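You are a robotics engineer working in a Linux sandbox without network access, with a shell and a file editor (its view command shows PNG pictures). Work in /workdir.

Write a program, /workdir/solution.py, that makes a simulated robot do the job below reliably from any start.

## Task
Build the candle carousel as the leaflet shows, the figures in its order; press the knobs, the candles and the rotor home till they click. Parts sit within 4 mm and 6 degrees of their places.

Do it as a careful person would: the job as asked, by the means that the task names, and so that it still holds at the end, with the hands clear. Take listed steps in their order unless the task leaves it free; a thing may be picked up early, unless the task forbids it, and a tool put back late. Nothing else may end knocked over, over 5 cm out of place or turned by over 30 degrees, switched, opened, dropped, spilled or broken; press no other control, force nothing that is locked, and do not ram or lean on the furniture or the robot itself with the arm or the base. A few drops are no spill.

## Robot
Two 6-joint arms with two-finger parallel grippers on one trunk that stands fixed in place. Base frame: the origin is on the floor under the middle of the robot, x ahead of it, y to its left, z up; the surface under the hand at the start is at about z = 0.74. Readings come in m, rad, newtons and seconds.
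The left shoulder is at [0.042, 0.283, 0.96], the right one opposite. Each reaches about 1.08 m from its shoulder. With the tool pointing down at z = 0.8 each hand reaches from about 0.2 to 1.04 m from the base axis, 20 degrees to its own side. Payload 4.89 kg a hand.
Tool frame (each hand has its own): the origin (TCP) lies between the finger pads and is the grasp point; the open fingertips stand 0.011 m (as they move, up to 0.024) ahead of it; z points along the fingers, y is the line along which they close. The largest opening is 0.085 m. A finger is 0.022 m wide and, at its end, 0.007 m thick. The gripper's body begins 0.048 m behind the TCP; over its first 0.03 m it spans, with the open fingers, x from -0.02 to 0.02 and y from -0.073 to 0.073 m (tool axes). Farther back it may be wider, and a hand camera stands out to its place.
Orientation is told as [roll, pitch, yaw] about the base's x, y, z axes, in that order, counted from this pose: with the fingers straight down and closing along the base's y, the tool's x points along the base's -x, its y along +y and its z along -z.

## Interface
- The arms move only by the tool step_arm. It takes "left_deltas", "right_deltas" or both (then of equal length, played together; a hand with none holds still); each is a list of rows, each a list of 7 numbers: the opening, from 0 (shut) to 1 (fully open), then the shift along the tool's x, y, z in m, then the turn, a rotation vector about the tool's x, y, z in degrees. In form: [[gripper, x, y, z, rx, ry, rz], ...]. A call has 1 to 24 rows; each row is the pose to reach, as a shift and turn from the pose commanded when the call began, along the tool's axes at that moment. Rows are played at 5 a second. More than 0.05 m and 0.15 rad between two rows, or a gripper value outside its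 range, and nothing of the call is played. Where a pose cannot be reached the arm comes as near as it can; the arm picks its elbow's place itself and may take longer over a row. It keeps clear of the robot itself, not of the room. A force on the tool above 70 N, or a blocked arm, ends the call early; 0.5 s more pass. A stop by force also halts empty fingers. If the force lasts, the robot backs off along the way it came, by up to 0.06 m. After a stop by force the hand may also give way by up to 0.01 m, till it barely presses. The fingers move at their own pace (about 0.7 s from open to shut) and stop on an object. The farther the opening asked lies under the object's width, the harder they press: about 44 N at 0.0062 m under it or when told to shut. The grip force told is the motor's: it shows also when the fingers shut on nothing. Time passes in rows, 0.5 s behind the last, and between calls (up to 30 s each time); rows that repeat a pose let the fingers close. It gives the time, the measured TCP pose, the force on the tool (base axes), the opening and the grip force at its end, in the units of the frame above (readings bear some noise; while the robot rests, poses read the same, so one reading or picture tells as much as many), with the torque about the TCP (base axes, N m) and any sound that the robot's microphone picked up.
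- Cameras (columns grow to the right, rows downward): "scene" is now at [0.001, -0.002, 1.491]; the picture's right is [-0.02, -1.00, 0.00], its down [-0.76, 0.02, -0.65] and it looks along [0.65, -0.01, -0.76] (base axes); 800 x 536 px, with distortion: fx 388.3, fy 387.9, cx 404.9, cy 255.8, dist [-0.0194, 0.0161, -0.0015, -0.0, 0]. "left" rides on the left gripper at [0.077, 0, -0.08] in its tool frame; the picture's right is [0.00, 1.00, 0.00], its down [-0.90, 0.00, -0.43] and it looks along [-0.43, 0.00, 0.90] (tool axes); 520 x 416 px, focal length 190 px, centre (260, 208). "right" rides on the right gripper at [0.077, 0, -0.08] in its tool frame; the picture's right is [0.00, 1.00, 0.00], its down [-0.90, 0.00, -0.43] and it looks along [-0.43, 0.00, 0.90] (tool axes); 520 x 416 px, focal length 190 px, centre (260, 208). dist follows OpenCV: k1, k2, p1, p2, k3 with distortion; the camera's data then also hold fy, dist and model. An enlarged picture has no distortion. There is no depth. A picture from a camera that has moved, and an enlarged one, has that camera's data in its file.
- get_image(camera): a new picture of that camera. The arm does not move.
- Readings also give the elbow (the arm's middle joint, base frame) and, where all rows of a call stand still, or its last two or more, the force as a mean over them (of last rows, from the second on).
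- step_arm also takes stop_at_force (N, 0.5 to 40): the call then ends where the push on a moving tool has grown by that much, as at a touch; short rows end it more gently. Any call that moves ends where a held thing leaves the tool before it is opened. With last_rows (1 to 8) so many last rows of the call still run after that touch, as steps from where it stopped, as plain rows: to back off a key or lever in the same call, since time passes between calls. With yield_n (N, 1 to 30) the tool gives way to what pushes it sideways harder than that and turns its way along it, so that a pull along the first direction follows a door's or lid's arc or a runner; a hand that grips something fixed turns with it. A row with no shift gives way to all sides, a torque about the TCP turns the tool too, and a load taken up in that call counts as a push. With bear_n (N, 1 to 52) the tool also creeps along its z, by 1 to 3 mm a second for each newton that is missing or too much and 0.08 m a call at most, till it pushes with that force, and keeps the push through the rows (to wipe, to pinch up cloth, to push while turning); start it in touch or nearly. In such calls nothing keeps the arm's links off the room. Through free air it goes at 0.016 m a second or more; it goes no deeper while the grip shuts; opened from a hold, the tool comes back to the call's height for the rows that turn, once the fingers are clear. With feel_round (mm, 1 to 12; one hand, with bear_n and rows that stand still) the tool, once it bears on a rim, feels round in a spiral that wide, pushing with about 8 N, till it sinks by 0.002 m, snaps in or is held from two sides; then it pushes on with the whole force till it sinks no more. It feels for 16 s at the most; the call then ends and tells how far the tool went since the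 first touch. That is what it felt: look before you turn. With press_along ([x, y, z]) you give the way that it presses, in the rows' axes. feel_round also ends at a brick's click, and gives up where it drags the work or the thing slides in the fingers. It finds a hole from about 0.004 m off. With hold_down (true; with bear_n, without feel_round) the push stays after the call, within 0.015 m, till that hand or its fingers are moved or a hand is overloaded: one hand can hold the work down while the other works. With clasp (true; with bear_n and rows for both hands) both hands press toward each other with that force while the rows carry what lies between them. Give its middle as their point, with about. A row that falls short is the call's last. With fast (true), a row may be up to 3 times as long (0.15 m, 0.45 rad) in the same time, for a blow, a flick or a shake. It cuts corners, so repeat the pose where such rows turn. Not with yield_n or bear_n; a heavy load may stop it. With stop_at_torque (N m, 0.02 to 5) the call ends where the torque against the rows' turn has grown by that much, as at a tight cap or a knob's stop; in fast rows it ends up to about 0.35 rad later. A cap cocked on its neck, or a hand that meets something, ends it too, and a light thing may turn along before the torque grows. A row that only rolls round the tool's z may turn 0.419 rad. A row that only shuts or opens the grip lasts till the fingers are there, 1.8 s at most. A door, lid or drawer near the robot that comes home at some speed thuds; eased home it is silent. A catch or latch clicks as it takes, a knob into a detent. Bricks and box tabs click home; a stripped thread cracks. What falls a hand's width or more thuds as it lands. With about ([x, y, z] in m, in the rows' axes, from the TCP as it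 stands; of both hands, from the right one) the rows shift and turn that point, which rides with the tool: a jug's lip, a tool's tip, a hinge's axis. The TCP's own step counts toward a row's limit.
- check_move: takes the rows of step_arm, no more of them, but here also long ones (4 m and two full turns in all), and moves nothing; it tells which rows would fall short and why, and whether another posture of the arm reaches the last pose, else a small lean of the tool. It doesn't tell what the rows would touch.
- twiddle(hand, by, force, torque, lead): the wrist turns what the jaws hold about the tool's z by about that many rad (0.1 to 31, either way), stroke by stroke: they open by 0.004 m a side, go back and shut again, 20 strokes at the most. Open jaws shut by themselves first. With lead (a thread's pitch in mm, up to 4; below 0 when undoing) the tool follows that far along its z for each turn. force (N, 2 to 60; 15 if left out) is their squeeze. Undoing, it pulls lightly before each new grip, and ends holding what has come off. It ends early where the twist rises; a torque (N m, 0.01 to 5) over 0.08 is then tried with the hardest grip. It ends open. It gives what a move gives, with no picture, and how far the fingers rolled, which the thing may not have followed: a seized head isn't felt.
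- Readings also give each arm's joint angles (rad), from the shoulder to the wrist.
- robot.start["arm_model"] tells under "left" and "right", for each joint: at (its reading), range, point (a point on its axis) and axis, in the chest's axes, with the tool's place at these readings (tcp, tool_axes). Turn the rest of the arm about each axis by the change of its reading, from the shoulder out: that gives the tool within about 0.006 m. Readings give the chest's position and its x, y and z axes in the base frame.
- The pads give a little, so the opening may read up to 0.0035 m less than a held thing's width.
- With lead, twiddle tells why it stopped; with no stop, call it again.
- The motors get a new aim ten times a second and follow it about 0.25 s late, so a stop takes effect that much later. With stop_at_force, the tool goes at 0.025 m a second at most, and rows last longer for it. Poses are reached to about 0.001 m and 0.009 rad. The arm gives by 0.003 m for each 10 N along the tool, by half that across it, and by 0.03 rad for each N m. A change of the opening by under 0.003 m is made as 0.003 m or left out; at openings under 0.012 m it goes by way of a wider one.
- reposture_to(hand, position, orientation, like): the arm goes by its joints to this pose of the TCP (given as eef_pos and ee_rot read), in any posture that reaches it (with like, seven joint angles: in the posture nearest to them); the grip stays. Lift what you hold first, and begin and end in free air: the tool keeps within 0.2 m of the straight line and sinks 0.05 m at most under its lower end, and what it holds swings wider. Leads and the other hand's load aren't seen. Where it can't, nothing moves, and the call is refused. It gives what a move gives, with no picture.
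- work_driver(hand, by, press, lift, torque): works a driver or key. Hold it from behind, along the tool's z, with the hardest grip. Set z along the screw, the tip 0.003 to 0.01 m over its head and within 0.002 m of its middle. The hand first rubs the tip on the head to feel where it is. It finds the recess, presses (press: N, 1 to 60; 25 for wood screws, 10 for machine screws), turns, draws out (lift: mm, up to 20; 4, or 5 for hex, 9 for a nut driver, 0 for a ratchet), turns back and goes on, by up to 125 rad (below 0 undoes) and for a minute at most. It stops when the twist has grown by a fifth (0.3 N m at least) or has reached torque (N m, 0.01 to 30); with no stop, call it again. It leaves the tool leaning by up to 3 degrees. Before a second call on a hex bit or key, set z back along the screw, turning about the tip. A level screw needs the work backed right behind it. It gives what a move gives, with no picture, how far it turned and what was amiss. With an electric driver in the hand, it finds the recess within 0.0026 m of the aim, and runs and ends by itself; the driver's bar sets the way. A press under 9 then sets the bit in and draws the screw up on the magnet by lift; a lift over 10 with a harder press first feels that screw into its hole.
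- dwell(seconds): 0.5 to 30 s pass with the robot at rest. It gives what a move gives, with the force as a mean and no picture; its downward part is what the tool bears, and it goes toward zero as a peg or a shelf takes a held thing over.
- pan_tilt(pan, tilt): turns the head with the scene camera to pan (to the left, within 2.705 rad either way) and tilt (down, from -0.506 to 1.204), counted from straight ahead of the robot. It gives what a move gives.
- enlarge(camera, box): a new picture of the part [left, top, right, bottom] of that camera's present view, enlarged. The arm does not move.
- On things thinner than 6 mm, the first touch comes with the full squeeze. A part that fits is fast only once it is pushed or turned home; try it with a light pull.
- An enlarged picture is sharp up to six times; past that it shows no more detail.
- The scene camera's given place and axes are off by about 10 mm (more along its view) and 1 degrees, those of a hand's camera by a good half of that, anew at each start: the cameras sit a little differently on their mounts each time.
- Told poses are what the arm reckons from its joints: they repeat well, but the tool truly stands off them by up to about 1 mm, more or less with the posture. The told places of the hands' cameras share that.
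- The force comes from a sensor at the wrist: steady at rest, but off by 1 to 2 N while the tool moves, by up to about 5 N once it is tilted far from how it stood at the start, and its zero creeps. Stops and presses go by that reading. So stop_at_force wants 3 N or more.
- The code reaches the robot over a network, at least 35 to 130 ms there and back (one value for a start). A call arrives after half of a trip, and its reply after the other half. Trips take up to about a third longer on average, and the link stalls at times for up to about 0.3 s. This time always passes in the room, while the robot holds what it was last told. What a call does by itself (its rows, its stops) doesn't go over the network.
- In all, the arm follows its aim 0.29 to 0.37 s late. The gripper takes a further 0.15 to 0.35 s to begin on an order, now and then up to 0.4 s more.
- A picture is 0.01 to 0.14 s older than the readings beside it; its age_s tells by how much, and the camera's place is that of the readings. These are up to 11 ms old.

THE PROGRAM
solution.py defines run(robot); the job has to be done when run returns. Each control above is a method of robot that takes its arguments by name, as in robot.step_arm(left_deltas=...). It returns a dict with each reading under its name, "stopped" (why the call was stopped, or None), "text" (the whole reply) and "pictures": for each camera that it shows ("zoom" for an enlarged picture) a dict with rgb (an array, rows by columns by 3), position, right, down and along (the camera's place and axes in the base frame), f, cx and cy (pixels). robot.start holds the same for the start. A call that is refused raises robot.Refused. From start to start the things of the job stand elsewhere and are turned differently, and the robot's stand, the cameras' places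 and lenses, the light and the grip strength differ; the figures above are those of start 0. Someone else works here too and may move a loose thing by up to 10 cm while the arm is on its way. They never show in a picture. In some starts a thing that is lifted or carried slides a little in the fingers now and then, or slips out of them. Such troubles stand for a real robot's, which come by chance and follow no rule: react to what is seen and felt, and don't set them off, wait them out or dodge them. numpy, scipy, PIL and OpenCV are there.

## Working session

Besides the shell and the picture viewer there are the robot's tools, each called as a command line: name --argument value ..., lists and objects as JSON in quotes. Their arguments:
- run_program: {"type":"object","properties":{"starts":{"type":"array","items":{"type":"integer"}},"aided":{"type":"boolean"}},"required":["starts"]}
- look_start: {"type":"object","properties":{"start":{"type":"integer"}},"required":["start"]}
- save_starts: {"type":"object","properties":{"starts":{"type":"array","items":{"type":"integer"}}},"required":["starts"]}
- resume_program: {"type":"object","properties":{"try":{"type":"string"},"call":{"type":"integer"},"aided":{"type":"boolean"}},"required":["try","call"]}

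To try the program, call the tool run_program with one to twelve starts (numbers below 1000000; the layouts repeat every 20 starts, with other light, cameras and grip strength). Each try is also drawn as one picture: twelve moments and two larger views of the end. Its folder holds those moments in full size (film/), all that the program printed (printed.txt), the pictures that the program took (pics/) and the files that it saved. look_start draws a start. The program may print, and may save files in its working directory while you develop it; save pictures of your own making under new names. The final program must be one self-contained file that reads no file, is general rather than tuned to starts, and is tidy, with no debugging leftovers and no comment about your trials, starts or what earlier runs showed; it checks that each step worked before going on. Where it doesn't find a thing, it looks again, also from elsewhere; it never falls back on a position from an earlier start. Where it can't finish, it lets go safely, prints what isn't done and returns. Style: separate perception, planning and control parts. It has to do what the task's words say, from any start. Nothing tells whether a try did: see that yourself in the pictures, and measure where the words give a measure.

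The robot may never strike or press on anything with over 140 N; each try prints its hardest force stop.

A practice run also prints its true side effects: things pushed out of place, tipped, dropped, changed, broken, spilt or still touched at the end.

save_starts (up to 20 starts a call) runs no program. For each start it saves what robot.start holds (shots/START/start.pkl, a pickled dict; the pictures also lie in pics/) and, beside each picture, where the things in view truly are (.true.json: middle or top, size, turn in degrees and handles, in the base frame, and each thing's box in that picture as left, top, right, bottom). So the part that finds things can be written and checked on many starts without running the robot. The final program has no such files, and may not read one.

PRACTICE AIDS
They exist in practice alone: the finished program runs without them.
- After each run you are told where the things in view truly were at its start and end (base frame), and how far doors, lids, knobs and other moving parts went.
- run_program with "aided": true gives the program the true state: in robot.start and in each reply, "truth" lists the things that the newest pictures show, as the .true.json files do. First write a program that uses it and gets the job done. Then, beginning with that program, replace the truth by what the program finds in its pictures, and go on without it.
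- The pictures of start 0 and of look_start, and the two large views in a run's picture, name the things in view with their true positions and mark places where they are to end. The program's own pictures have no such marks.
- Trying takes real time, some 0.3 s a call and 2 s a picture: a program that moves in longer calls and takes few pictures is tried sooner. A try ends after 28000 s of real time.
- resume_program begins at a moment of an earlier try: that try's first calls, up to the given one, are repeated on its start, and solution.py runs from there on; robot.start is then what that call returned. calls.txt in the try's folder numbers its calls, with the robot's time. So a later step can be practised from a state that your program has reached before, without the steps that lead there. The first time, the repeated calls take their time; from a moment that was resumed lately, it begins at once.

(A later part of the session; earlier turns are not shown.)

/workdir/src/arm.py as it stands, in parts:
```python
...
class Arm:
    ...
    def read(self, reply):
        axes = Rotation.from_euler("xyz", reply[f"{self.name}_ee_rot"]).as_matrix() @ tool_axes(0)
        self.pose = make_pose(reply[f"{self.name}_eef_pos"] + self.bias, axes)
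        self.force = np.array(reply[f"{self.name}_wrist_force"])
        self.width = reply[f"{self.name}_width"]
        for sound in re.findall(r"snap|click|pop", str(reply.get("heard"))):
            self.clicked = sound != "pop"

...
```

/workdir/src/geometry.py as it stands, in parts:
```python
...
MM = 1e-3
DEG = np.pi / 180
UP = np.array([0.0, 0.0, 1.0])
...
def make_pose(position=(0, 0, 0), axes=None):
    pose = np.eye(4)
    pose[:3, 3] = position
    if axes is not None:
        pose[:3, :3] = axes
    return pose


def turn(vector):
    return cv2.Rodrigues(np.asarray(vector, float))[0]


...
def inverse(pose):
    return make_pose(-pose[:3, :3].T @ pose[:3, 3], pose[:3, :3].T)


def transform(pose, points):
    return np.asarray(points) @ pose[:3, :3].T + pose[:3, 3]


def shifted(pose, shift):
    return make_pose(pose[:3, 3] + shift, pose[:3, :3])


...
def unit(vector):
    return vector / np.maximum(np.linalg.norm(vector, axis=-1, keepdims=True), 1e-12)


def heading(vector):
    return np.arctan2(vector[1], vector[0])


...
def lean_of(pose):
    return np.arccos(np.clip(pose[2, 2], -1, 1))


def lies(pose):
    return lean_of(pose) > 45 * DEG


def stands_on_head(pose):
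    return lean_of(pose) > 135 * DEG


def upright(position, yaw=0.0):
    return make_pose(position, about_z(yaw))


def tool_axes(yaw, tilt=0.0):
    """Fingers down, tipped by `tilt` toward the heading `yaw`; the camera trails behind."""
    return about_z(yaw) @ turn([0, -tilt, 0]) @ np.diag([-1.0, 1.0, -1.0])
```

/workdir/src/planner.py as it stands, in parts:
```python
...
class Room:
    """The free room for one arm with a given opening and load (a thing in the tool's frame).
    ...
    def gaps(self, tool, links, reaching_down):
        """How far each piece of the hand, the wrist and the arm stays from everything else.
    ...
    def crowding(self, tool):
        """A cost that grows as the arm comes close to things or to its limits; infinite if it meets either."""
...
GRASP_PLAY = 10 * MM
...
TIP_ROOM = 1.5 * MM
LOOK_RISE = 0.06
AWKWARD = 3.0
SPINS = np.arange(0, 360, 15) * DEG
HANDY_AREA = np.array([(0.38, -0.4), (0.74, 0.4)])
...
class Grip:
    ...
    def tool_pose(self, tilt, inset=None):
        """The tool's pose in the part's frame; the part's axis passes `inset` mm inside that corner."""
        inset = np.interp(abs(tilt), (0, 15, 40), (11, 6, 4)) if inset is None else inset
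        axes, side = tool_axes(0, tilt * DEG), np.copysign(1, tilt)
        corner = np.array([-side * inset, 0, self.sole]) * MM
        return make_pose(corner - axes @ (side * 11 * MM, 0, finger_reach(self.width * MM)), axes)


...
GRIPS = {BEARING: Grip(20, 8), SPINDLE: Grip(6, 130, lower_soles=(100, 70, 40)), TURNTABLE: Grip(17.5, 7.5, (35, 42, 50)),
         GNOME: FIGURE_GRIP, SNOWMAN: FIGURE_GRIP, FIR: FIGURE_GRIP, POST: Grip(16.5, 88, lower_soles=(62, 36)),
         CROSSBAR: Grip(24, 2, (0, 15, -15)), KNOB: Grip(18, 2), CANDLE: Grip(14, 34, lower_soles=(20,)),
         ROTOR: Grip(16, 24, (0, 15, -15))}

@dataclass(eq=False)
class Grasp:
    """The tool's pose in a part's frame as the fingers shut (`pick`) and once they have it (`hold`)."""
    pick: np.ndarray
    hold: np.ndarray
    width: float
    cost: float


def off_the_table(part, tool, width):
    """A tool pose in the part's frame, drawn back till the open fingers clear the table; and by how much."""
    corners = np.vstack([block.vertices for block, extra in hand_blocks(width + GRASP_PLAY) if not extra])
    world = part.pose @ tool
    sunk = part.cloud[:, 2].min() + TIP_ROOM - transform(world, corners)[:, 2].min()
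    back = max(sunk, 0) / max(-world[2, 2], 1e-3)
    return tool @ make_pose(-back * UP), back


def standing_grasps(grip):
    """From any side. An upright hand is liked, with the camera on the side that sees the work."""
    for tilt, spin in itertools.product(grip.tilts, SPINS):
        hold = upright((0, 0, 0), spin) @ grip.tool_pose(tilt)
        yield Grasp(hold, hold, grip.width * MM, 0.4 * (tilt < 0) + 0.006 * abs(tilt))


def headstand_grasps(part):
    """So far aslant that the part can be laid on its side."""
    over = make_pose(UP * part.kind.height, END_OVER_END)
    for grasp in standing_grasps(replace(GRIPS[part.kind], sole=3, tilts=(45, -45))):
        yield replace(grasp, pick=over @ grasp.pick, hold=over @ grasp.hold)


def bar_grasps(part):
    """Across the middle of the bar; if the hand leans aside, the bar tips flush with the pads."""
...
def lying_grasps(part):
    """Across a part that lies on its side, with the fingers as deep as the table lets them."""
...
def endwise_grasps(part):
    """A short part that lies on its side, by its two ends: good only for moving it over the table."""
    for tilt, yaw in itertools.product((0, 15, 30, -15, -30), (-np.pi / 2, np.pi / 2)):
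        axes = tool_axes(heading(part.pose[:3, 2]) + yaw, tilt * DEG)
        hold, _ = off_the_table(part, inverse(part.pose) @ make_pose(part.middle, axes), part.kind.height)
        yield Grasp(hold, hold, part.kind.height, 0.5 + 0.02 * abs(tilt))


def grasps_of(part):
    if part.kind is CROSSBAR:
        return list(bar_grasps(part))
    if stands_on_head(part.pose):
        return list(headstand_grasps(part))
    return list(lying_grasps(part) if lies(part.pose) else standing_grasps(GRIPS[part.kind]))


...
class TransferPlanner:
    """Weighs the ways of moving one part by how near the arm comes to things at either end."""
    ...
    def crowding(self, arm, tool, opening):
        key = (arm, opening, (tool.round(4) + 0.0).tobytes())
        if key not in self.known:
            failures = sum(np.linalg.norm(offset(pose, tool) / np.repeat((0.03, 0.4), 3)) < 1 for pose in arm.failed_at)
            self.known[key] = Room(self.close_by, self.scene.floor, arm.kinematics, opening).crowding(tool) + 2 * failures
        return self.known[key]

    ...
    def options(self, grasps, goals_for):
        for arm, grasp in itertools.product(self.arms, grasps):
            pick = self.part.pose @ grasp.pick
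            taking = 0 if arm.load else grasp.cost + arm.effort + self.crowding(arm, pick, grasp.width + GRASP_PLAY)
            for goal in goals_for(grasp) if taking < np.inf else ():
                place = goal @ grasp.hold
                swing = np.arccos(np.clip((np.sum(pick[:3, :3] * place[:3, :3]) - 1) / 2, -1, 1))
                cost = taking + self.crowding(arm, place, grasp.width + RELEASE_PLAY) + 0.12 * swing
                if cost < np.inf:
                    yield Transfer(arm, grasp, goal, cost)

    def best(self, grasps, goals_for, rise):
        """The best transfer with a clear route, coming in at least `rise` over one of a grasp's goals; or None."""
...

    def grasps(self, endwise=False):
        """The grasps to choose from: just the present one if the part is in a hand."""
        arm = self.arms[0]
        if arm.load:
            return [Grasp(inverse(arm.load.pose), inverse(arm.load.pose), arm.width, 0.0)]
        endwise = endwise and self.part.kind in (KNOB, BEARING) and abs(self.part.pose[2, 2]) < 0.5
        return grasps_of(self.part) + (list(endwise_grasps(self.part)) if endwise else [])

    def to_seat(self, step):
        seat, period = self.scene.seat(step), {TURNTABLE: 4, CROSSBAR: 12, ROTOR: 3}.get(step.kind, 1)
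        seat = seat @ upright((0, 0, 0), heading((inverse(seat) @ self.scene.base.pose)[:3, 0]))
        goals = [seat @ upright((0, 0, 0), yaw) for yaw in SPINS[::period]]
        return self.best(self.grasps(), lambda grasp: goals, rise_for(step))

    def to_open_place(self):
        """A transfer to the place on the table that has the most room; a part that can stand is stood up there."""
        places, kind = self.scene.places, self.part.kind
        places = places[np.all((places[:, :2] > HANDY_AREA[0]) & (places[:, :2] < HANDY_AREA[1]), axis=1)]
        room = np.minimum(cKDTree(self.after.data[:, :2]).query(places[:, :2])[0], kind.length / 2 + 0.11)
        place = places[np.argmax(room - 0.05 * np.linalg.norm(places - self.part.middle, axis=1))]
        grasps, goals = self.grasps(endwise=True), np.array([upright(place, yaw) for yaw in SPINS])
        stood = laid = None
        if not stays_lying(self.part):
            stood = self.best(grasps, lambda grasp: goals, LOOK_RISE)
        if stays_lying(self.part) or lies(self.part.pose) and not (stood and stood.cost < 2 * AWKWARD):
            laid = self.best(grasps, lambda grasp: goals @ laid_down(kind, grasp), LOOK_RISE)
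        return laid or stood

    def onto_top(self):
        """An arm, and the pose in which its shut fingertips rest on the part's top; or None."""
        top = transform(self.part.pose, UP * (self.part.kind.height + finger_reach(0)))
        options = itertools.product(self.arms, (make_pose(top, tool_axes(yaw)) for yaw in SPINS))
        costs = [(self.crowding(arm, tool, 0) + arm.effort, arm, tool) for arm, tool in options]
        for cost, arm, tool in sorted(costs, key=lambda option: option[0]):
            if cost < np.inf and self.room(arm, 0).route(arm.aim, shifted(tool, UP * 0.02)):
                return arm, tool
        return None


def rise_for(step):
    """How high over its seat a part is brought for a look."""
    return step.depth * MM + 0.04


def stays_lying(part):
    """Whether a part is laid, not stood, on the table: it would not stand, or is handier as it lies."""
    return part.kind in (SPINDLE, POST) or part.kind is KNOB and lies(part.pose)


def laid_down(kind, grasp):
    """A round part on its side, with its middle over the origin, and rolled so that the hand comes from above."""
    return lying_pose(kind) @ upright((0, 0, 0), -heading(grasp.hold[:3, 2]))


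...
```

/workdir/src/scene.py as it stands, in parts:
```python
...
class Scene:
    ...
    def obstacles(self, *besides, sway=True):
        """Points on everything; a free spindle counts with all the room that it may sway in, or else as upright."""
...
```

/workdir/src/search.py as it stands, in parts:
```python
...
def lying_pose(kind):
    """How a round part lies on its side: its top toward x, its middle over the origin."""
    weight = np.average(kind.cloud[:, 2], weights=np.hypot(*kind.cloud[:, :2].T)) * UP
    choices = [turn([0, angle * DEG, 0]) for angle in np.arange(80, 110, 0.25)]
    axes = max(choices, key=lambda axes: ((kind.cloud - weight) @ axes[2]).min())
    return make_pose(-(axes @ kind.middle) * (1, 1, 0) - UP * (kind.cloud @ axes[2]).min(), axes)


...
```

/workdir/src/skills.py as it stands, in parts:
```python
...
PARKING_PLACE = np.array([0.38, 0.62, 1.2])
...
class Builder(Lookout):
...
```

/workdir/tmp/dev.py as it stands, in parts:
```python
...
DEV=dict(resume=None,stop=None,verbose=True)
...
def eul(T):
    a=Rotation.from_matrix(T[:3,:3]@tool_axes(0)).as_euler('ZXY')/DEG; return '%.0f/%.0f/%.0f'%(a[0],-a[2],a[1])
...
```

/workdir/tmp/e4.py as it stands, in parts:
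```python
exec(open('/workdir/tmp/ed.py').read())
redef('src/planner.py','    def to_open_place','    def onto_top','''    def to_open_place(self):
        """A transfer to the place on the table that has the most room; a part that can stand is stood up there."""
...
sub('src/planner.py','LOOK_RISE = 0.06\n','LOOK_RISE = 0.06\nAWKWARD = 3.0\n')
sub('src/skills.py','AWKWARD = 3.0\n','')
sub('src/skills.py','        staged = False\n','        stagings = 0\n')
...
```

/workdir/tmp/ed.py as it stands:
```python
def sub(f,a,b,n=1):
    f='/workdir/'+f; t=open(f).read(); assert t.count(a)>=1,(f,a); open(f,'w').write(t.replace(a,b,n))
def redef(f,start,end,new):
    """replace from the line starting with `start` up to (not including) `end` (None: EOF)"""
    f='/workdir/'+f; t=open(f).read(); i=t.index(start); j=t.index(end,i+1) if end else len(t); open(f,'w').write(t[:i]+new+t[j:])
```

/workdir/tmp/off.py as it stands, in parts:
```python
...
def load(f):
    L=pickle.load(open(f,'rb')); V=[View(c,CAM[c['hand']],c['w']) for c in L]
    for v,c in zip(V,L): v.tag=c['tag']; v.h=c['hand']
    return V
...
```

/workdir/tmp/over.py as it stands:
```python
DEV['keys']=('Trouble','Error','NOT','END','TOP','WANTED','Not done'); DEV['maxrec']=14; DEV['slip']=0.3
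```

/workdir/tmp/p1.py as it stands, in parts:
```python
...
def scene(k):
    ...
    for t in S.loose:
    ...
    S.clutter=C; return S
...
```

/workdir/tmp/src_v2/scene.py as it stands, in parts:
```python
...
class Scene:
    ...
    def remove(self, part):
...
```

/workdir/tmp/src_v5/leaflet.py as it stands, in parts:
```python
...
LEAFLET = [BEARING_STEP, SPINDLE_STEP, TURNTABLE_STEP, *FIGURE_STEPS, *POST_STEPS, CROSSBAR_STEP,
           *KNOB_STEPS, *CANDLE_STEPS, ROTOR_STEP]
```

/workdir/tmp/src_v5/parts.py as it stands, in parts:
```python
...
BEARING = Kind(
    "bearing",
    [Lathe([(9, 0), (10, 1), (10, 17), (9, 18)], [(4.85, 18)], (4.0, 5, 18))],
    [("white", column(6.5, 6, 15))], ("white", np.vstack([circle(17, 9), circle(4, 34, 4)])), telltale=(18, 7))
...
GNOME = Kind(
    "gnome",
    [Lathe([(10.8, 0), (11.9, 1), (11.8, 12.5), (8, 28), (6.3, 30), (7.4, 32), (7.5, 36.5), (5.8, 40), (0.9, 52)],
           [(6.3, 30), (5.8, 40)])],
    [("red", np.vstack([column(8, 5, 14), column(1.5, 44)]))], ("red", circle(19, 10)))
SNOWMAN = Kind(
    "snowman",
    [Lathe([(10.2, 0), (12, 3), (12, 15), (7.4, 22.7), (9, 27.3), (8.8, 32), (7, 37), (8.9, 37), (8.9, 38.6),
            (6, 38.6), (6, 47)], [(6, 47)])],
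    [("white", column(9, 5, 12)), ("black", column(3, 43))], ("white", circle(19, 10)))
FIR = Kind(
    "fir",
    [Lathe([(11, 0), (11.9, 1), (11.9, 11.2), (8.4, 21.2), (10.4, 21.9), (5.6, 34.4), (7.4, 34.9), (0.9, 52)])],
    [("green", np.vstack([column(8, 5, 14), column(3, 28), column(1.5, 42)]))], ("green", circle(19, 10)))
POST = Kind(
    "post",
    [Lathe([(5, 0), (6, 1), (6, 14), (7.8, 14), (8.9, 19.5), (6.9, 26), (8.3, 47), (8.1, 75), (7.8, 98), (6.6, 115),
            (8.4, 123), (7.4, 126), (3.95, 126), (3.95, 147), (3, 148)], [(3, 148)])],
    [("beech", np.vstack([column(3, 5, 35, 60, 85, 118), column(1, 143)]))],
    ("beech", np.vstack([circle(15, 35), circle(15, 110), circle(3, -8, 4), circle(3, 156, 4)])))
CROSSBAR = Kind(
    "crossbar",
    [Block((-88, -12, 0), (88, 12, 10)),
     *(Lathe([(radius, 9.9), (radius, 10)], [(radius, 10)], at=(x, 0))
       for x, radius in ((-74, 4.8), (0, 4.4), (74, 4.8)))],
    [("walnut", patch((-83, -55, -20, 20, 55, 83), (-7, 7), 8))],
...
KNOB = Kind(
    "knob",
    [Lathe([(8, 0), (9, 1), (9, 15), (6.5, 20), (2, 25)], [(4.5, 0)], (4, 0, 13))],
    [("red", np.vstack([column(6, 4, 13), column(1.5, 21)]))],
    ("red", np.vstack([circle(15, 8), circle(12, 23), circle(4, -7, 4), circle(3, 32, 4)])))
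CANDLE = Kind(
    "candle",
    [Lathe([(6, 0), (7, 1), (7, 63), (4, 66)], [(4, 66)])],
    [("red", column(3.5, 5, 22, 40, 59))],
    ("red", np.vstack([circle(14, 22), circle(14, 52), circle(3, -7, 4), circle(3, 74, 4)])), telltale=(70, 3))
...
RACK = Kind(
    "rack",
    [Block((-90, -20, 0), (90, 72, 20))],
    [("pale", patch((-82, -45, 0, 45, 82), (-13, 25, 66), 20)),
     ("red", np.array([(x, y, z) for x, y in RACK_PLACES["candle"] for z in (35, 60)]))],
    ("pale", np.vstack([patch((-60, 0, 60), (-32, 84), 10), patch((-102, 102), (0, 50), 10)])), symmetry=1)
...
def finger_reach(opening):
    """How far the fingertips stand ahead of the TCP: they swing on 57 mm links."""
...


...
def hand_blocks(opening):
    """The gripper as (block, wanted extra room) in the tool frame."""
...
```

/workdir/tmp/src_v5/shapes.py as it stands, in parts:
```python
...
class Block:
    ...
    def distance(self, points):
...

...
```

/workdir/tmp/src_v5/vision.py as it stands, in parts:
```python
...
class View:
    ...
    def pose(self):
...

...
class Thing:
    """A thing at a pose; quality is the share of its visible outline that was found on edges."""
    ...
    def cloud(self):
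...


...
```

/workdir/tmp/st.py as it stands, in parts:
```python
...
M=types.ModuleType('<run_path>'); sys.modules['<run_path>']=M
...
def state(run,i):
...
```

```bash
cd /workdir; cat tmp/o1.txt tmp/o2.txt | grep "NO WAY\|ENDLESS" | sort -k3,3 | cut -c1-150; cat tmp/o1.txt tmp/o2.txt | awk '{print $3}' | sort | uniq -c
```

```text
29 0 bearing lean 90 gap 7  NO WAY 0s
24 12 candle lean 90 gap 3  NO WAY 0s
24 12 candle lean 90 gap 5  NO WAY 2s
24 14 candle lean 90 gap 13  NO WAY 1s
27 5 fir lean 101 gap 7  NO WAY 0s
28 5 fir lean 101 gap 104  lay r 163/-11/-0->165/-11/0 1.5; lay r 165/-11/0->165/-11/0 1.5; lay r 165/-11/0->165/-11/0 1.5; lay r 165/-11/0->165/-11/0
28 5 fir lean 101 gap 113  lay l 26/-31/0->15/-31/0 1.8; lay l 15/-31/0->15/-31/0 1.7; lay l 15/-31/0->15/-31/0 1.7; lay l 15/-31/0->15/-31/0 1.7; END
28 5 fir lean 101 gap 132  lay r 94/-11/-8->150/-11/0 3.4; lay r 150/-11/0->165/-11/0 1.6; lay r 165/-11/0->165/-11/0 1.5; lay r 165/-11/0->165/-11/0 
28 5 fir lean 101 gap 20  lay r 169/-11/8->165/-11/0 3.8; lay r 165/-11/0->165/-11/0 1.5; lay r 165/-11/0->165/-11/0 1.5; lay r 165/-11/0->165/-11/0 1
28 5 fir lean 101 gap 36  lay r 110/-11/-0->120/-11/0 1.5; lay r 120/-11/0->120/-11/0 1.5; lay r 120/-11/0->120/-11/0 1.5; lay r 120/-11/0->120/-11/0 
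28 5 fir lean 101 gap 51  lay l -154/-21/-0->-120/-21/-0 1.7; lay r -120/-11/0->-120/-11/0 1.5; lay r -120/-11/0->-120/-11/0 1.5; lay r -120/-11/0->-1
29 5 fir lean 101 gap 18  NO WAY 0s
29 5 fir lean 101 gap 9  NO WAY 0s
24 3 gnome lean 100 gap 14  NO WAY 0s
24 3 gnome lean 100 gap 22  NO WAY 0s
26 3 gnome lean 100 gap 11  NO WAY 0s
28 3 gnome lean 100 gap 18  NO WAY 0s
28 3 gnome lean 100 gap 28  NO WAY 0s
28 3 gnome lean 100 gap 29  NO WAY 0s
28 3 gnome lean 100 gap 5  NO WAY 0s
28 3 gnome lean 100 gap 6  NO WAY 0s
28 3 gnome lean 100 gap 9  NO WAY 0s
22 9 knob lean 90 gap 5  NO WAY 0s
26 9 knob lean 90 gap 4  NO WAY 0s
25 6 post lean 90 gap 10  NO WAY 1s
25 7 post lean 90 gap 10  NO WAY 1s
25 7 post lean 90 gap 4  NO WAY 0s
28 6 post lean 90 gap 16  NO WAY 0s
22 4 snowman lean 98 gap 36  NO WAY 0s
24 4 snowman lean 98 gap 3  NO WAY 0s
25 4 snowman lean 98 gap 5  NO WAY 0s
26 4 snowman lean 98 gap 11  NO WAY 0s
26 4 snowman lean 98 gap 8  NO WAY 0s
27 4 snowman lean 98 gap 4  NO WAY 0s
26 1 spindle lean 92 gap 3  NO WAY 1s
26 1 spindle lean 92 gap 9  NO WAY 0s
29 1 spindle lean 92 gap 16  NO WAY 4s
     38 bearing
    108 candle
     38 fir
     48 gnome
     26 knob
     90 post
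     41 snowman
     47 spindle
```

```bash
cd /workdir; cat > tmp/a11.py <<'EOF'
exec(open('tmp/dr.py').read())
job=state('026_start28',5); s=job.scene; s.lost=[]; s.headroom=0
for a in job.arms: a.load=None; a.aim=make_pose(PARKING_PLACE*(1,a.kinematics.side,1),tool_axes(0)); a.parked=True
s.loose=[p for p in s.loose if p.kind is not FIR]
a=job.arms[0]
room=Room(cKDTree(np.array([[9,9,9.]])),s.floor,a.kinematics,.034)
for K in (FIR,GNOME,SNOWMAN,BEARING,CANDLE):
  t=Thing(K,upright((.6,-.3,s.floor),0)@lying_pose(K)); print(K.name,lean_of(t.pose)/DEG)
  G=list(lying_grasps(t))[:50:5]
  for g,(tilt,side) in zip(G,itertools.product((90,80,70,60,45),(1,-1))):
    pk=t.pose@g.pick; pl=upright((.6,-.3,s.floor),0)@g.hold
    f=lambda T:(room.gaps(T,np.array([[0,0,2.]]),True)[:-2]).min()*1000
    tips=lambda T:(transform(T,room.vertices)[...,2].min(axis=1)[room.extras[:-2]==0].min()-s.floor)*1000
    print('  ',tilt,side,'cost %.1f'%g.cost,eul(pk),'gap pick %.1f stand %.1f'%(f(pk),f(pl)),'tips %.1f %.1f'%(tips(pk),tips(pl)))
EOF
python tmp/a11.py
```

```text
fir 100.75
   90 1 cost 0.9 -0/-11/0 gap pick 40.5 stand -89.0 tips 1.5 2.0
   90 -1 cost 1.3 180/11/0 gap pick 40.5 stand -42.0 tips 1.5 2.0
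   80 1 cost 1.0 -0/-21/0 gap pick 37.4 stand -69.3 tips 1.5 2.5
   80 -1 cost 1.4 180/21/0 gap pick 37.4 stand -23.2 tips 1.5 2.5
   70 1 cost 1.2 -0/-31/0 gap pick 33.2 stand -47.4 tips 1.5 2.9
   70 -1 cost 1.6 180/31/0 gap pick 33.2 stand -3.5 tips 1.5 2.9
   60 1 cost 1.3 -0/-41/0 gap pick 28.0 stand -24.0 tips 1.5 3.3
   60 -1 cost 1.7 180/41/0 gap pick 20.2 stand 16.2 tips 1.5 3.3
   45 1 cost 1.3 -0/-56/0 gap pick 18.8 stand 12.2 tips 1.5 3.7
   45 -1 cost 1.7 -180/56/0 gap pick -15.7 stand 27.7 tips 1.5 3.7
gnome 100.25
   90 1 cost 0.8 -0/-10/0 gap pick 40.6 stand -89.0 tips 1.5 2.0
   90 -1 cost 1.2 180/10/0 gap pick 40.6 stand -42.0 tips 1.5 2.0
   80 1 cost 1.0 -0/-20/0 gap pick 37.5 stand -69.3 tips 1.5 2.4
   80 -1 cost 1.4 180/20/0 gap pick 37.5 stand -23.2 tips 1.5 2.4
   70 1 cost 1.1 -0/-30/0 gap pick 33.4 stand -47.4 tips 1.5 2.9
   70 -1 cost 1.5 180/30/0 gap pick 33.4 stand -3.6 tips 1.5 2.9
   60 1 cost 1.2 -0/-40/0 gap pick 28.3 stand -24.1 tips 1.5 3.2
   60 -1 cost 1.6 180/40/0 gap pick 21.3 stand 16.1 tips 1.5 3.2
   45 1 cost 1.2 -0/-55/0 gap pick 19.1 stand 12.1 tips 1.5 3.5
   45 -1 cost 1.6 -180/55/0 gap pick -14.5 stand 27.6 tips 1.5 3.5
snowman 97.75
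   90 1 cost 0.2 -0/-8/0 gap pick 41.2 stand -89.0 tips 1.5 2.0
   90 -1 cost 0.6 180/8/0 gap pick 41.2 stand -42.0 tips 1.5 2.0
   80 1 cost 0.4 -0/-18/0 gap pick 38.4 stand -69.5 tips 1.5 2.2
   80 -1 cost 0.8 180/18/0 gap pick 38.4 stand -23.4 tips 1.5 2.2
   70 1 cost 0.5 -0/-28/0 gap pick 34.5 stand -47.8 tips 1.5 2.4
   70 -1 cost 0.9 180/28/0 gap pick 34.5 stand -4.0 tips 1.5 2.4
   60 1 cost 0.5 -0/-38/0 gap pick 29.6 stand -24.7 tips 1.5 2.6
   60 -1 cost 0.9 180/38/0 gap pick 27.3 stand 15.5 tips 1.5 2.6
   45 1 cost 0.5 -0/-53/0 gap pick 20.8 stand 11.1 tips 1.6 2.6
   45 -1 cost 0.9 180/53/0 gap pick -8.5 stand 26.6 tips 1.6 2.6
bearing 90.0
   90 1 cost 0.0 -0/-0/0 gap pick 43.5 stand -83.0 tips 2.5 8.0
   90 -1 cost 0.4 180/-0/0 gap pick 43.5 stand -36.0 tips 2.5 8.0
   80 1 cost 0.1 -0/-10/0 gap pick 41.7 stand -63.5 tips 2.5 8.2
   80 -1 cost 0.5 180/10/0 gap pick 41.7 stand -17.4 tips 2.5 8.2
   70 1 cost 0.2 -0/-20/0 gap pick 38.6 stand -41.9 tips 2.5 8.3
   70 -1 cost 0.6 180/20/0 gap pick 38.6 stand 1.9 tips 2.5 8.3
   60 1 cost 0.4 -0/-30/0 gap pick 34.4 stand -18.8 tips 2.4 8.5
   60 -1 cost 0.8 180/30/0 gap pick 34.4 stand 21.4 tips 2.4 8.5
   45 1 cost 0.5 -0/-45/0 gap pick 26.3 stand 17.2 tips 2.2 8.7
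   45 -1 cost 0.9 180/45/0 gap pick 10.7 stand 32.8 tips 2.2 8.7
candle 90.0
   90 1 cost 0.0 -0/-0/0 gap pick 43.7 stand -57.0 tips 2.7 34.0
   90 -1 cost 0.4 180/-0/0 gap pick 43.7 stand -10.0 tips 2.7 34.0
   80 1 cost 0.1 -0/-10/0 gap pick 41.8 stand -37.5 tips 2.7 34.2
   80 -1 cost 0.5 180/10/0 gap pick 41.8 stand 8.6 tips 2.7 34.2
   70 1 cost 0.2 -0/-20/0 gap pick 38.7 stand -15.9 tips 2.6 34.4
   70 -1 cost 0.6 180/20/0 gap pick 38.7 stand 28.0 tips 2.6 34.4
   60 1 cost 0.4 -0/-30/0 gap pick 34.5 stand 7.3 tips 2.5 34.6
   60 -1 cost 0.8 180/30/0 gap pick 34.5 stand 47.5 tips 2.5 34.6
   45 1 cost 0.5 -0/-45/0 gap pick 26.4 stand 43.3 tips 2.3 34.8
   45 -1 cost 0.9 180/45/0 gap pick 10.8 stand 58.9 tips 2.3 34.8
```

```bash
cd /workdir; cat > tmp/gen.py <<'EOF'
exec(open('tmp/dr.py').read())
import time,copy
M.DEV['verbose']=False
RUNS='022_start26,023_start22,023_start24,026_start27,026_start28,026_start25,025_start29,021_start9'.split(',')
def case(seed,kinds=None):
    rng=np.random.default_rng(seed)
    while True:
        run=rng.choice(RUNS); i=int(rng.choice([0,1,3,4,5,6,7,9,11,12,13,14])); step=LEAFLET[i]
        if kinds and step.kind.name not in kinds or not os.path.exists('runs/%s/state_%d.pkl'%(run,i)): continue
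        job=state(run,i); s=job.scene; s.lost=[]; s.headroom=0; K=step.kind
        old=next((p for p in s.loose if p.kind is K),None)
        if old: break
    for a in job.arms:
        a.kinematics.shoulder=-a.kinematics.side*.138; a.load=None; a.aim=make_pose(PARKING_PLACE*(1,a.kinematics.side,1),tool_axes(0)); a.parked=True; a.failed_at=[]
    s.loose.remove(old); tree=s.obstacles()
    for _ in range(500):
        pl=np.r_[(old.middle+rng.uniform(0,.8)*(s.base.middle-old.middle))[:2]+rng.normal(0,.04,2),s.floor]
        t=Thing(K,upright(pl,rng.uniform(0,6.3))@lying_pose(K)@upright((0,0,0),rng.uniform(0,6.3)))
        inb=np.linalg.norm((t.cloud-s.base.pose[:3,3])[:,:2],axis=1).min()<.1 or RACK.hull.distance(transform(inverse(s.rack.pose),t.cloud)).min()<0
        if tree.query(t.cloud)[0].min()>2*MM and not inb: break
    way=unit(np.cross(t.pose[:3,2],UP))*rng.choice([-1,1])
    for _ in range(int(rng.uniform(0,80)) if K in (BEARING,CANDLE,POST,KNOB) else 0):
        if tree.query(t.cloud)[0].min()<2*MM: break
        t.pose=shifted(t.pose,way*MM)
    s.loose.insert(0,t)
    return run,job,step,t,tree.query(t.cloud)[0].min()
def feasible(job,t,G,play=GRASP_PLAY):
    pl=TransferPlanner(job.arms,job.scene,t)
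    return min([pl.crowding(a,t.pose@g.pick,g.width+play) for a in job.arms for g in G]+[np.inf])
EOF
cat > tmp/a12.py <<'EOF'
exec(open('tmp/gen.py').read())
def extra(part,rolls,skews,spots=True):
    K=part.kind; down=heading(-part.pose[2,:2]); low=part.cloud[:,2].min()
    for z in (np.arange(7,K.height/MM-4,12) if spots else [GRIPS[K].sole+11]):
        near=K.cloud[np.abs(K.cloud[:,2]/MM-z)<11]; r=np.hypot(*near[:,:2].T); w=2*r.max()
        for tilt,side,roll,skew in itertools.product((0,20,-20,40,-40),(0,np.pi),rolls,skews):
            c=transform(part.pose,UP*z*MM)
            axes=tool_axes(heading(part.pose[:3,2])+side+skew*DEG,tilt*DEG); axes=turn(unit(part.pose[:3,2]*(1,1,0))*roll*DEG)@axes
            ww=w/np.cos(skew*DEG)+abs(np.tan(skew*DEG))*0
            hold,back=off_the_table(part,inverse(part.pose)@make_pose(c-axes[:,2]*(finger_reach(ww)-w/2),axes),ww)
            if back<w/2-2*MM: yield Grasp(hold,hold,ww,1)
n=0;tot=Counter()
for seed in range(int(sys.argv[1]),int(sys.argv[2])):
    run,job,step,t,gap=case(seed); n+=1
    if feasible(job,t,TransferPlanner(job.arms,job.scene,t).grasps(True))<np.inf: continue
    res={}
    G=grasps_of(t); res['play6']=feasible(job,t,G,6*MM)
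    res['spots']=feasible(job,t,list(extra(t,(0,15,-15),(0,))))
    res['spots6']=feasible(job,t,list(extra(t,(0,15,-15),(0,))),6*MM)
    res['roll']=feasible(job,t,list(extra(t,(25,-25),(0,))))
    res['skew']=feasible(job,t,list(extra(t,(0,),(20,-20,35,-35))))
    res['end']=feasible(job,t,list(endwise_grasps(t))) if t.kind in(CANDLE,SNOWMAN) else np.inf
    s=job.scene; bl=[]
    for b in [b for b in s.loose if b is not t and np.linalg.norm(b.middle-t.middle)<.18]:
        s.loose.remove(b)
        if feasible(job,t,G)<np.inf: bl.append(b.kind.name)
        s.loose.append(b)
    near=min([x for x in s.things if x is not t],key=lambda x:cKDTree(x.cloud).query(t.cloud)[0].min())
    print(seed,run[9:],t.kind.name,'gap %.0f'%(gap*1000),near.kind.name,{k:round(float(v),1) for k,v in res.items() if v<np.inf},bl,flush=True)
print(n)
EOF
(timeout 560 python tmp/a12.py 0 150 > tmp/o1.txt 2>&1 &) ; timeout 560 python tmp/a12.py 150 300 > tmp/o2.txt 2>&1; sleep 15; cat tmp/o1.txt tmp/o2.txt
```

```text
16 28 post gap 2 base {'spots': 0.3, 'spots6': 0.2, 'skew': 0.2} []
22 29 fir gap 6 rack {} []
24 27 snowman gap 3 base {'end': 0.4} []
29 9 bearing gap 2 base {'skew': 0.7} []
42 26 candle gap 2 rack {'spots': 0.0, 'spots6': 0.0, 'skew': 0.0, 'end': 0.0} []
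55 9 candle gap 2 rack {'spots': 0.0, 'spots6': 0.0, 'skew': 0.0, 'end': 1.1} []
60 22 snowman gap 84 rack {'spots': 116.6, 'spots6': 116.6, 'skew': 119.3} []
76 27 candle gap 1 base {'spots': 0.1, 'spots6': 0.1, 'skew': 0.0} []
78 25 post gap 6 base {'spots': 0.1, 'spots6': 0.0, 'skew': 0.1} ['post', 'candle']
81 26 post gap 2 rack {'spots': 0.1, 'spots6': 0.1, 'skew': 0.0} []
93 25 post gap 2 base {'play6': 1.5, 'spots': 0.0, 'spots6': 0.0, 'skew': 0.0} ['candle']
94 26 gnome gap 8 leaflet stand {'spots': 0.2, 'spots6': 0.2, 'skew': 0.7} []
105 24 knob gap 2 base {'skew': 0.9} []
109 28 post gap 2 rack {'skew': 0.3} []
118 27 candle gap 1 base {'skew': 1.2} []
123 26 candle gap 1 rack {} []
132 29 spindle gap 4 rack {'spots': 0.0, 'spots6': 0.0, 'skew': 0.0} []
143 26 post gap 2 rack {'spots': 0.0, 'spots6': 0.0, 'skew': 0.0} []
145 26 snowman gap 3 base {'play6': 0.9, 'skew': 0.4} []
150
150 28 bearing gap 8 base {'spots': 0.1, 'spots6': 0.1, 'skew': 0.2} []
154 24 knob gap 2 knob {'skew': 0.1} ['knob']
156 9 spindle gap 4 rack {} []
179 22 candle gap 2 base {'spots': 1.0, 'spots6': 0.9, 'skew': 0.1} []
180 22 post gap 2 base {'spots': 0.2, 'spots6': 0.1, 'skew': 0.0} []
197 9 candle gap 2 rack {'spots': 0.6, 'spots6': 0.6, 'skew': 0.1} []
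205 28 gnome gap 12 base {'spots': 1.5, 'spots6': 1.1, 'skew': 0.1} ['post', 'candle']
221 24 post gap 12 rack {'play6': 2.6, 'spots': 0.1, 'spots6': 0.1, 'skew': 0.0} ['post', 'candle']
226 9 candle gap 2 rack {'spots': 0.4, 'spots6': 0.2, 'skew': 0.1} []
229 24 candle gap 2 rack {'spots': 0.2, 'spots6': 0.2, 'skew': 1.0} []
242 25 spindle gap 5 rack {'spots': 0.0, 'spots6': 0.0, 'skew': 0.1} []
268 26 post gap 1 rack {'spots': 0.0, 'spots6': 0.0, 'skew': 0.0} []
269 28 post gap 2 base {'spots': 0.4, 'spots6': 0.2, 'skew': 0.1} []
271 9 candle gap 2 rack {} []
277 26 post gap 2 rack {'spots': 0.1, 'spots6': 0.1, 'skew': 0.0} []
279 28 bearing gap 1 base {} []
284 22 knob gap 7 base {'spots': 0.7, 'spots6': 1.0, 'skew': 0.1} []
150
```

```bash
cd /workdir; cat > tmp/e5.py <<'EOF'
exec(open('/workdir/tmp/ed.py').read())
redef('src/planner.py','@dataclass(eq=False)\nclass Grasp','def standing_grasps','''@dataclass(eq=False)
class Grasp:
    """The tool's pose in a part's frame as the fingers shut (`pick`) and once they have it (`hold`).

    slant: how much wider the part is between the fingers before they have turned it flush.
    """
    pick: np.ndarray
    hold: np.ndarray
    width: float
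    cost: float
    slant: float = 0.0

    @property
    def opening(self):
        return self.width + self.slant + GRASP_PLAY


def off_the_table(part, tool, width):
    """A tool pose in the part's frame, drawn back till the open fingers clear the table; and by how much."""
    corners = np.vstack([block.vertices for block, extra in hand_blocks(round(width + GRASP_PLAY, 3)) if not extra])
    world = part.pose @ tool
    sunk = part.cloud[:, 2].min() + TIP_ROOM - transform(world, corners)[:, 2].min()
    back = max(sunk, 0) / max(-world[2, 2], 1e-3)
    return tool @ make_pose(-back * UP), back


def width_between_pads(kind, tool):
    x, y, z = transform(inverse(tool), kind.cloud).T
    return 2 * np.abs(y[(np.abs(x) < 11 * MM) & (z < finger_reach(0))]).max(initial=0)


''')
redef('src/planner.py','def grasps_of','def grasps_of'[:0]+'@dataclass(eq=False)\nclass Transfer','''def freeing_grasps(part):
    """Anywhere across a part that lies close beside something, even askew: good only for moving it over the table."""
    kind, along = part.kind, unit(part.pose[:3, 2] * (1, 1, 0))
    twists = [(0, 0), (15, 0), (-15, 0), (0, 15), (0, -15)] + [(0, 35), (0, -35)] * int(kind.height < 0.07)
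    spots = np.linspace(3 * MM, kind.height - 3 * MM, int(kind.height / 0.013) + 2)
    for spot, tilt, yaw, (roll, skew) in itertools.product(spots, (0, 20, -20, 40, -40), (0, np.pi), twists):
        axes, point = turn(along * roll * DEG) @ tool_axes(heading(along) + yaw, tilt * DEG), make_pose(spot * UP)
        hold = inverse(part.pose) @ make_pose(transform(part.pose, spot * UP) - 0.014 * axes[:, 2], axes)
        askew = point @ make_pose(axes=turn(part.pose[2, :3] * skew * DEG)) @ inverse(point)
        hold, _ = off_the_table(part, hold, width_between_pads(kind, hold))
        width = width_between_pads(kind, hold)
        if transform(inverse(hold), spot * UP)[2] < finger_reach(width) - 1.5 * MM:
            cost = 0.5 + 0.01 * abs(tilt) + 0.02 * abs(roll) + 0.06 * abs(skew) + 10 * abs(spot - kind.height / 2)
            yield Grasp(askew @ hold, hold, width, cost, max(width_between_pads(kind, askew @ hold) - width, 0))


def grasps_of(part):
    if part.kind is CROSSBAR:
        return list(bar_grasps(part))
    if stands_on_head(part.pose):
        return list(headstand_grasps(part))
    return list(lying_grasps(part) if lies(part.pose) else standing_grasps(GRIPS[part.kind]))


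''')
for f in ('src/planner.py','src/skills.py'):
    t=open('/workdir/'+f).read().replace('grasp.width + GRASP_PLAY','grasp.opening'); open('/workdir/'+f,'w').write(t)
redef('src/planner.py','    def grasps(self','    def to_seat','''    def grasps(self):
        """The grasps to choose from: just the present one if the part is in a hand."""
        arm = self.arms[0]
        return [Grasp(inverse(arm.load.pose), inverse(arm.load.pose), arm.width, 0.0)] if arm.load else grasps_of(self.part)

''')
redef('src/planner.py','    def to_open_place','    def onto_top','''    def to_open_place(self):
        """A transfer to the place on the table that has the most room; a part that can stand is stood up there."""
        part, places = self.part, self.scene.places
        places = places[np.all((places[:, :2] > HANDY_AREA[0]) & (places[:, :2] < HANDY_AREA[1]), axis=1)]
        room = np.minimum(cKDTree(self.after.data[:, :2]).query(places[:, :2])[0], part.kind.length / 2 + 0.11)
        place = places[np.argmax(room - 0.05 * np.linalg.norm(places - part.middle, axis=1))]
        goals = np.array([upright(place, yaw) for yaw in SPINS])
        if stays_lying(part):
            return self.laid_at(goals)
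        stood = self.best(self.grasps(), lambda grasp: goals, LOOK_RISE)
        if not lies(part.pose) or stood and stood.cost < 2 * AWKWARD:
            return stood
        return self.laid_at(np.array(sorted(goals, key=self.trouble_standing_up)[:5])) or stood

    def laid_at(self, goals):
        """A transfer that lays the part on its side at one of these places, rolled so that the hand comes from above."""
        def goals_for(grasp):
            return goals @ lying_pose(self.part.kind) @ upright((0, 0, 0), -heading(grasp.hold[:3, 2]))

        if self.arms[0].load or not lies(self.part.pose) or stands_on_head(self.part.pose):
            return self.best(self.grasps(), goals_for, LOOK_RISE)
        endwise = list(endwise_grasps(self.part)) if self.part.kind in (KNOB, BEARING, SNOWMAN) else []
        return (self.best(self.grasps() + endwise, goals_for, LOOK_RISE)
                or self.best(list(freeing_grasps(self.part)), goals_for, LOOK_RISE))

    def trouble_standing_up(self, goal):
        """How crowded a hand is that takes the part, once it lies there, so far aslant that it can stand it up."""
        grip = GRIPS[self.part.kind]
        tool = shifted(goal @ lying_pose(self.part.kind) @ grip.tool_pose(45), UP * TIP_ROOM)
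        return min(self.crowding(arm, tool, grip.width * MM + GRASP_PLAY) for arm in self.arms)

''')
redef('src/planner.py','def laid_down','# =====','')
EOF
python tmp/e5.py; ./mk "$(cat tmp/over.py)"; cat > tmp/a13.py <<'EOF'
exec(open('tmp/gen.py').read())
plan=[c.cell_contents for c in Builder.plan.__closure__ if getattr(c.cell_contents,'__name__','')=='plan'][0]
for seed in eval(sys.argv[1]):
    run,job,step,t,gap=case(seed,sys.argv[2].split(',') if len(sys.argv)>2 else None); s=job.scene; K=t.kind; res=''; st=0; t0=time.time()
    for hop in range(4):
        may=st<1+(lies(t.pose) and not stays_lying(t))
        try: tr,seat=plan(job,t,step,AWKWARD if may else np.inf)
        except Trouble: res+=' NO WAY'; break
        res+=' %s %s %s->%s %.1f%s;'%('seat' if seat else 'lay' if lies(tr.goal) else 'stand',tr.arm.name[0],eul(t.pose@tr.grasp.pick),eul(tr.goal@tr.grasp.hold),tr.cost,' SKEW' if tr.grasp.slant>1e-4 else '')
        if seat: break
        t=Thing(K,tr.goal); s.loose[0]=t; st+=1
    else: res+=' ENDLESS'
    print(seed,run[9:],K.name,'gap %.0f'%(gap*1000),res,'%.0fs'%(time.time()-t0),flush=True)
EOF
(timeout 560 python tmp/a13.py "[16,22,24,29,42,55,60,76,78,81,93,94,105,109,118,123,132,143,145,150,154,156,179,180,197,205,221,226,229,242,268,269,271,277,279,284]" > tmp/o1.txt 2>&1 &) ; timeout 400 python tmp/a13.py "range(300,420)" gnome,fir,snowman > tmp/o2.txt 2>&1; cut -c1-170 tmp/o1.txt; wc -l tmp/o2.txt; grep "NO WAY\|ENDL\|Error\| [5-9]\.[0-9]; [0-9]*s\| [0-9][0-9]\.[0-9]; [0-9]*s" tmp/o2.txt | cut -c1-200
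```

```text
2755 lines
16 28 post gap 2  lay r 30/-0/0->30/-0/0 2.2; seat r 30/10/0->-58/-80/-0 1.5; 6s
22 29 fir gap 6  lay r 131/20/0->105/20/0 4.1 SKEW; seat r 105/-56/0->119/39/1 2.4; 2s
24 27 snowman gap 3  lay r 114/-0/0->-150/0/0 1.9; seat r -60/-38/0->153/56/6 1.8; 2s
29 9 bearing gap 2  lay r -118/-40/0->-90/-40/0 3.1 SKEW; seat l 90/-45/0->108/45/0 1.3; 2s
42 26 candle gap 2  lay r 34/-0/0->30/-0/0 1.5; seat r 30/-45/0->-111/45/0 1.6; 5s
55 9 candle gap 2  lay r 29/20/0->90/20/0 1.7; seat r 90/-30/0->65/60/0 1.1; 4s
60 22 snowman gap 84  lay r 132/-0/0->90/-0/0 52.6; seat r -90/-53/0->-102/39/3 2.0; 1s
76 27 candle gap 1  lay r 68/-0/0->60/-0/0 1.4; seat r 60/-30/0->69/60/-0 1.2; 6s
78 25 post gap 6  lay l 15/-0/0->15/-0/0 1.9; seat l -165/-20/0->-131/70/-0 1.1; 6s
81 26 post gap 2  lay r -9/20/0->-105/20/0 3.4 SKEW; seat r -105/-45/0->-101/45/0 1.9; 4s
93 25 post gap 2  lay l 9/-0/0->15/-0/0 1.8; seat l -165/-20/0->-15/70/-0 1.7; 6s
94 26 gnome gap 8  lay r 8/-0/0->-60/-0/0 1.6; seat r 120/-55/0->77/45/0 2.4; 2s
105 24 knob gap 2  lay r 82/20/0->90/20/-0 3.7 SKEW; seat r 90/-20/0->6/70/-0 1.2; 2s
109 28 post gap 2  lay l -14/-0/0->-60/-0/0 3.5 SKEW; seat r -60/-20/8->118/70/0 2.5; 6s
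118 27 candle gap 1  lay r -24/-20/0->-45/-20/0 4.6 SKEW; seat r 135/-30/0->61/60/-0 1.2; 4s
123 26 candle gap 1  NO WAY 1s
132 29 spindle gap 4  lay r 2/20/0->-75/20/0 2.2; seat r -75/-22/0->7/70/-0 1.3; 2s
143 26 post gap 2  lay r -76/-0/0->-135/-0/0 1.9; seat r 45/-0/8->89/-90/-0 5.0; 2s
145 26 snowman gap 3  lay r -114/-20/-0->-90/-20/0 2.0; seat r -90/-53/-0->-68/40/6 2.0; 2s
150 28 bearing gap 8  lay r -112/-20/0->-15/-20/0 1.6; seat r -15/-45/0->66/45/0 1.3; 1s
154 24 knob gap 2  lay r -33/-0/15->-30/-0/0 1.8; seat r -30/-20/0->-2/70/0 1.1; 1s
156 9 spindle gap 4  NO WAY 1s
179 22 candle gap 2  lay r 66/20/0->60/20/0 2.8 SKEW; seat r 60/-30/0->131/60/0 1.1; 6s
180 22 post gap 2  lay l 64/-0/0->60/-0/-0 2.0; seat l 60/-30/0->-34/60/-0 1.4; 6s
197 9 candle gap 2  lay r -5/-0/0->-45/-0/0 1.7; seat r -45/-30/0->3/60/-0 1.1; 3s
205 28 gnome gap 12  lay r 49/-0/0->45/-0/0 3.3; seat r 45/-40/0->-92/62/2 2.4; 3s
221 24 post gap 12  lay l -0/-0/0->0/-0/0 1.8; seat l -0/-20/0->4/70/0 1.1; 6s
226 9 candle gap 2  lay r 23/-0/0->120/-0/0 1.8; seat r -60/-30/0->26/60/-0 1.2; 3s
229 24 candle gap 2  lay r -13/-0/0->15/-0/0 1.5; seat r 15/-45/0->123/45/0 1.3; 4s
242 25 spindle gap 5  lay l -82/20/0->-120/20/0 1.9; seat l -120/-22/-15->-134/70/-0 3.7; 2s
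268 26 post gap 1  lay r 6/-0/0->-0/0/0 1.7; seat r -0/-0/-0->98/-90/-0 6.4; 2s
269 28 post gap 2  lay l 34/-0/0->-60/-0/0 2.3; seat r 120/-20/-8->-82/70/-0 3.1; 4s
271 9 candle gap 2  lay l 127/-0/0->105/-0/0 6.8 SKEW; seat r -75/-30/0->-6/60/-0 1.2; 3s
277 26 post gap 2  lay r 7/-0/0->-0/-0/0 1.8; seat r -0/-0/0->100/-90/-0 6.5; 2s
279 28 bearing gap 1  NO WAY 0s
284 22 knob gap 7  lay r 129/-0/15->135/-0/0 1.8; seat r 135/-20/0->138/70/-0 1.1; 2s
120 tmp/o2.txt
309 28 gnome gap 16  seat l -103/31/15->26/-69/-3 12.3; 1s
310 26 snowman gap 4  NO WAY 1s
311 26 gnome gap 17  lay r 89/-11/-15->120/-10/0 5.5; seat r 120/-55/0->81/45/0 2.5; 1s
312 29 fir gap 10  lay r 50/-11/15->45/-11/0 5.4; seat r 45/-56/0->115/39/0 2.5; 1s
315 28 snowman gap 49  lay l 31/-18/0->-0/-18/0 1.0; lay l -0/-18/0->-0/-18/0 1.0; seat r 178/18/-15->-61/-74/-4 46.9; 3s
318 24 snowman gap 9  stand r -12/38/-8->-24/-60/0 5.9; seat r 150/35/0->161/31/5 1.5; 2s
322 26 snowman gap 2  NO WAY 1s
324 27 gnome gap 19  seat r -156/-40/8->-100/62/3 5.5; 1s
325 28 fir gap 24  lay r 36/-11/0->-60/-11/0 1.6; lay r -60/-11/0->-60/-11/0 1.4; seat l -63/-56/15->32/41/3 37.7; 5s
326 28 fir gap 65  lay l -158/-21/0->-90/-21/0 1.8; stand l -88/-56/-8->107/45/0 5.3; seat l 60/35/0->-0/30/0 1.5; 3s
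338 28 fir gap 100  lay r 140/-11/-0->-90/-11/0 1.8; stand l 92/41/8->-80/-60/0 5.0; seat l 75/35/0->-0/30/0 1.5; 4s
353 29 gnome gap 20  lay r 97/-11/-15->90/-10/0 5.0; seat r 90/-40/0->4/57/-1 2.4; 2s
354 26 gnome gap 13  seat r 61/-55/8->83/45/0 6.1; 1s
358 29 fir gap 6  seat l 169/-41/15->81/55/-3 7.9; 2s
378 24 gnome gap 6  lay r 51/-31/-15->45/-30/0 12.9; seat l 45/-40/0->-69/63/0 2.3; 2s
380 28 gnome gap 31  seat l -106/-31/-15->-149/69/3 7.4; 0s
398 26 snowman gap 4  seat r -123/-28/15->-88/63/4 6.5; 1s
409 22 snowman gap 8  lay r 2/8/-15->90/8/0 40.0; seat r -90/-53/0->-100/39/3 2.0; 2s
418 28 snowman gap 91  seat r -76/-28/-15->122/64/4 5.1; 2s
```

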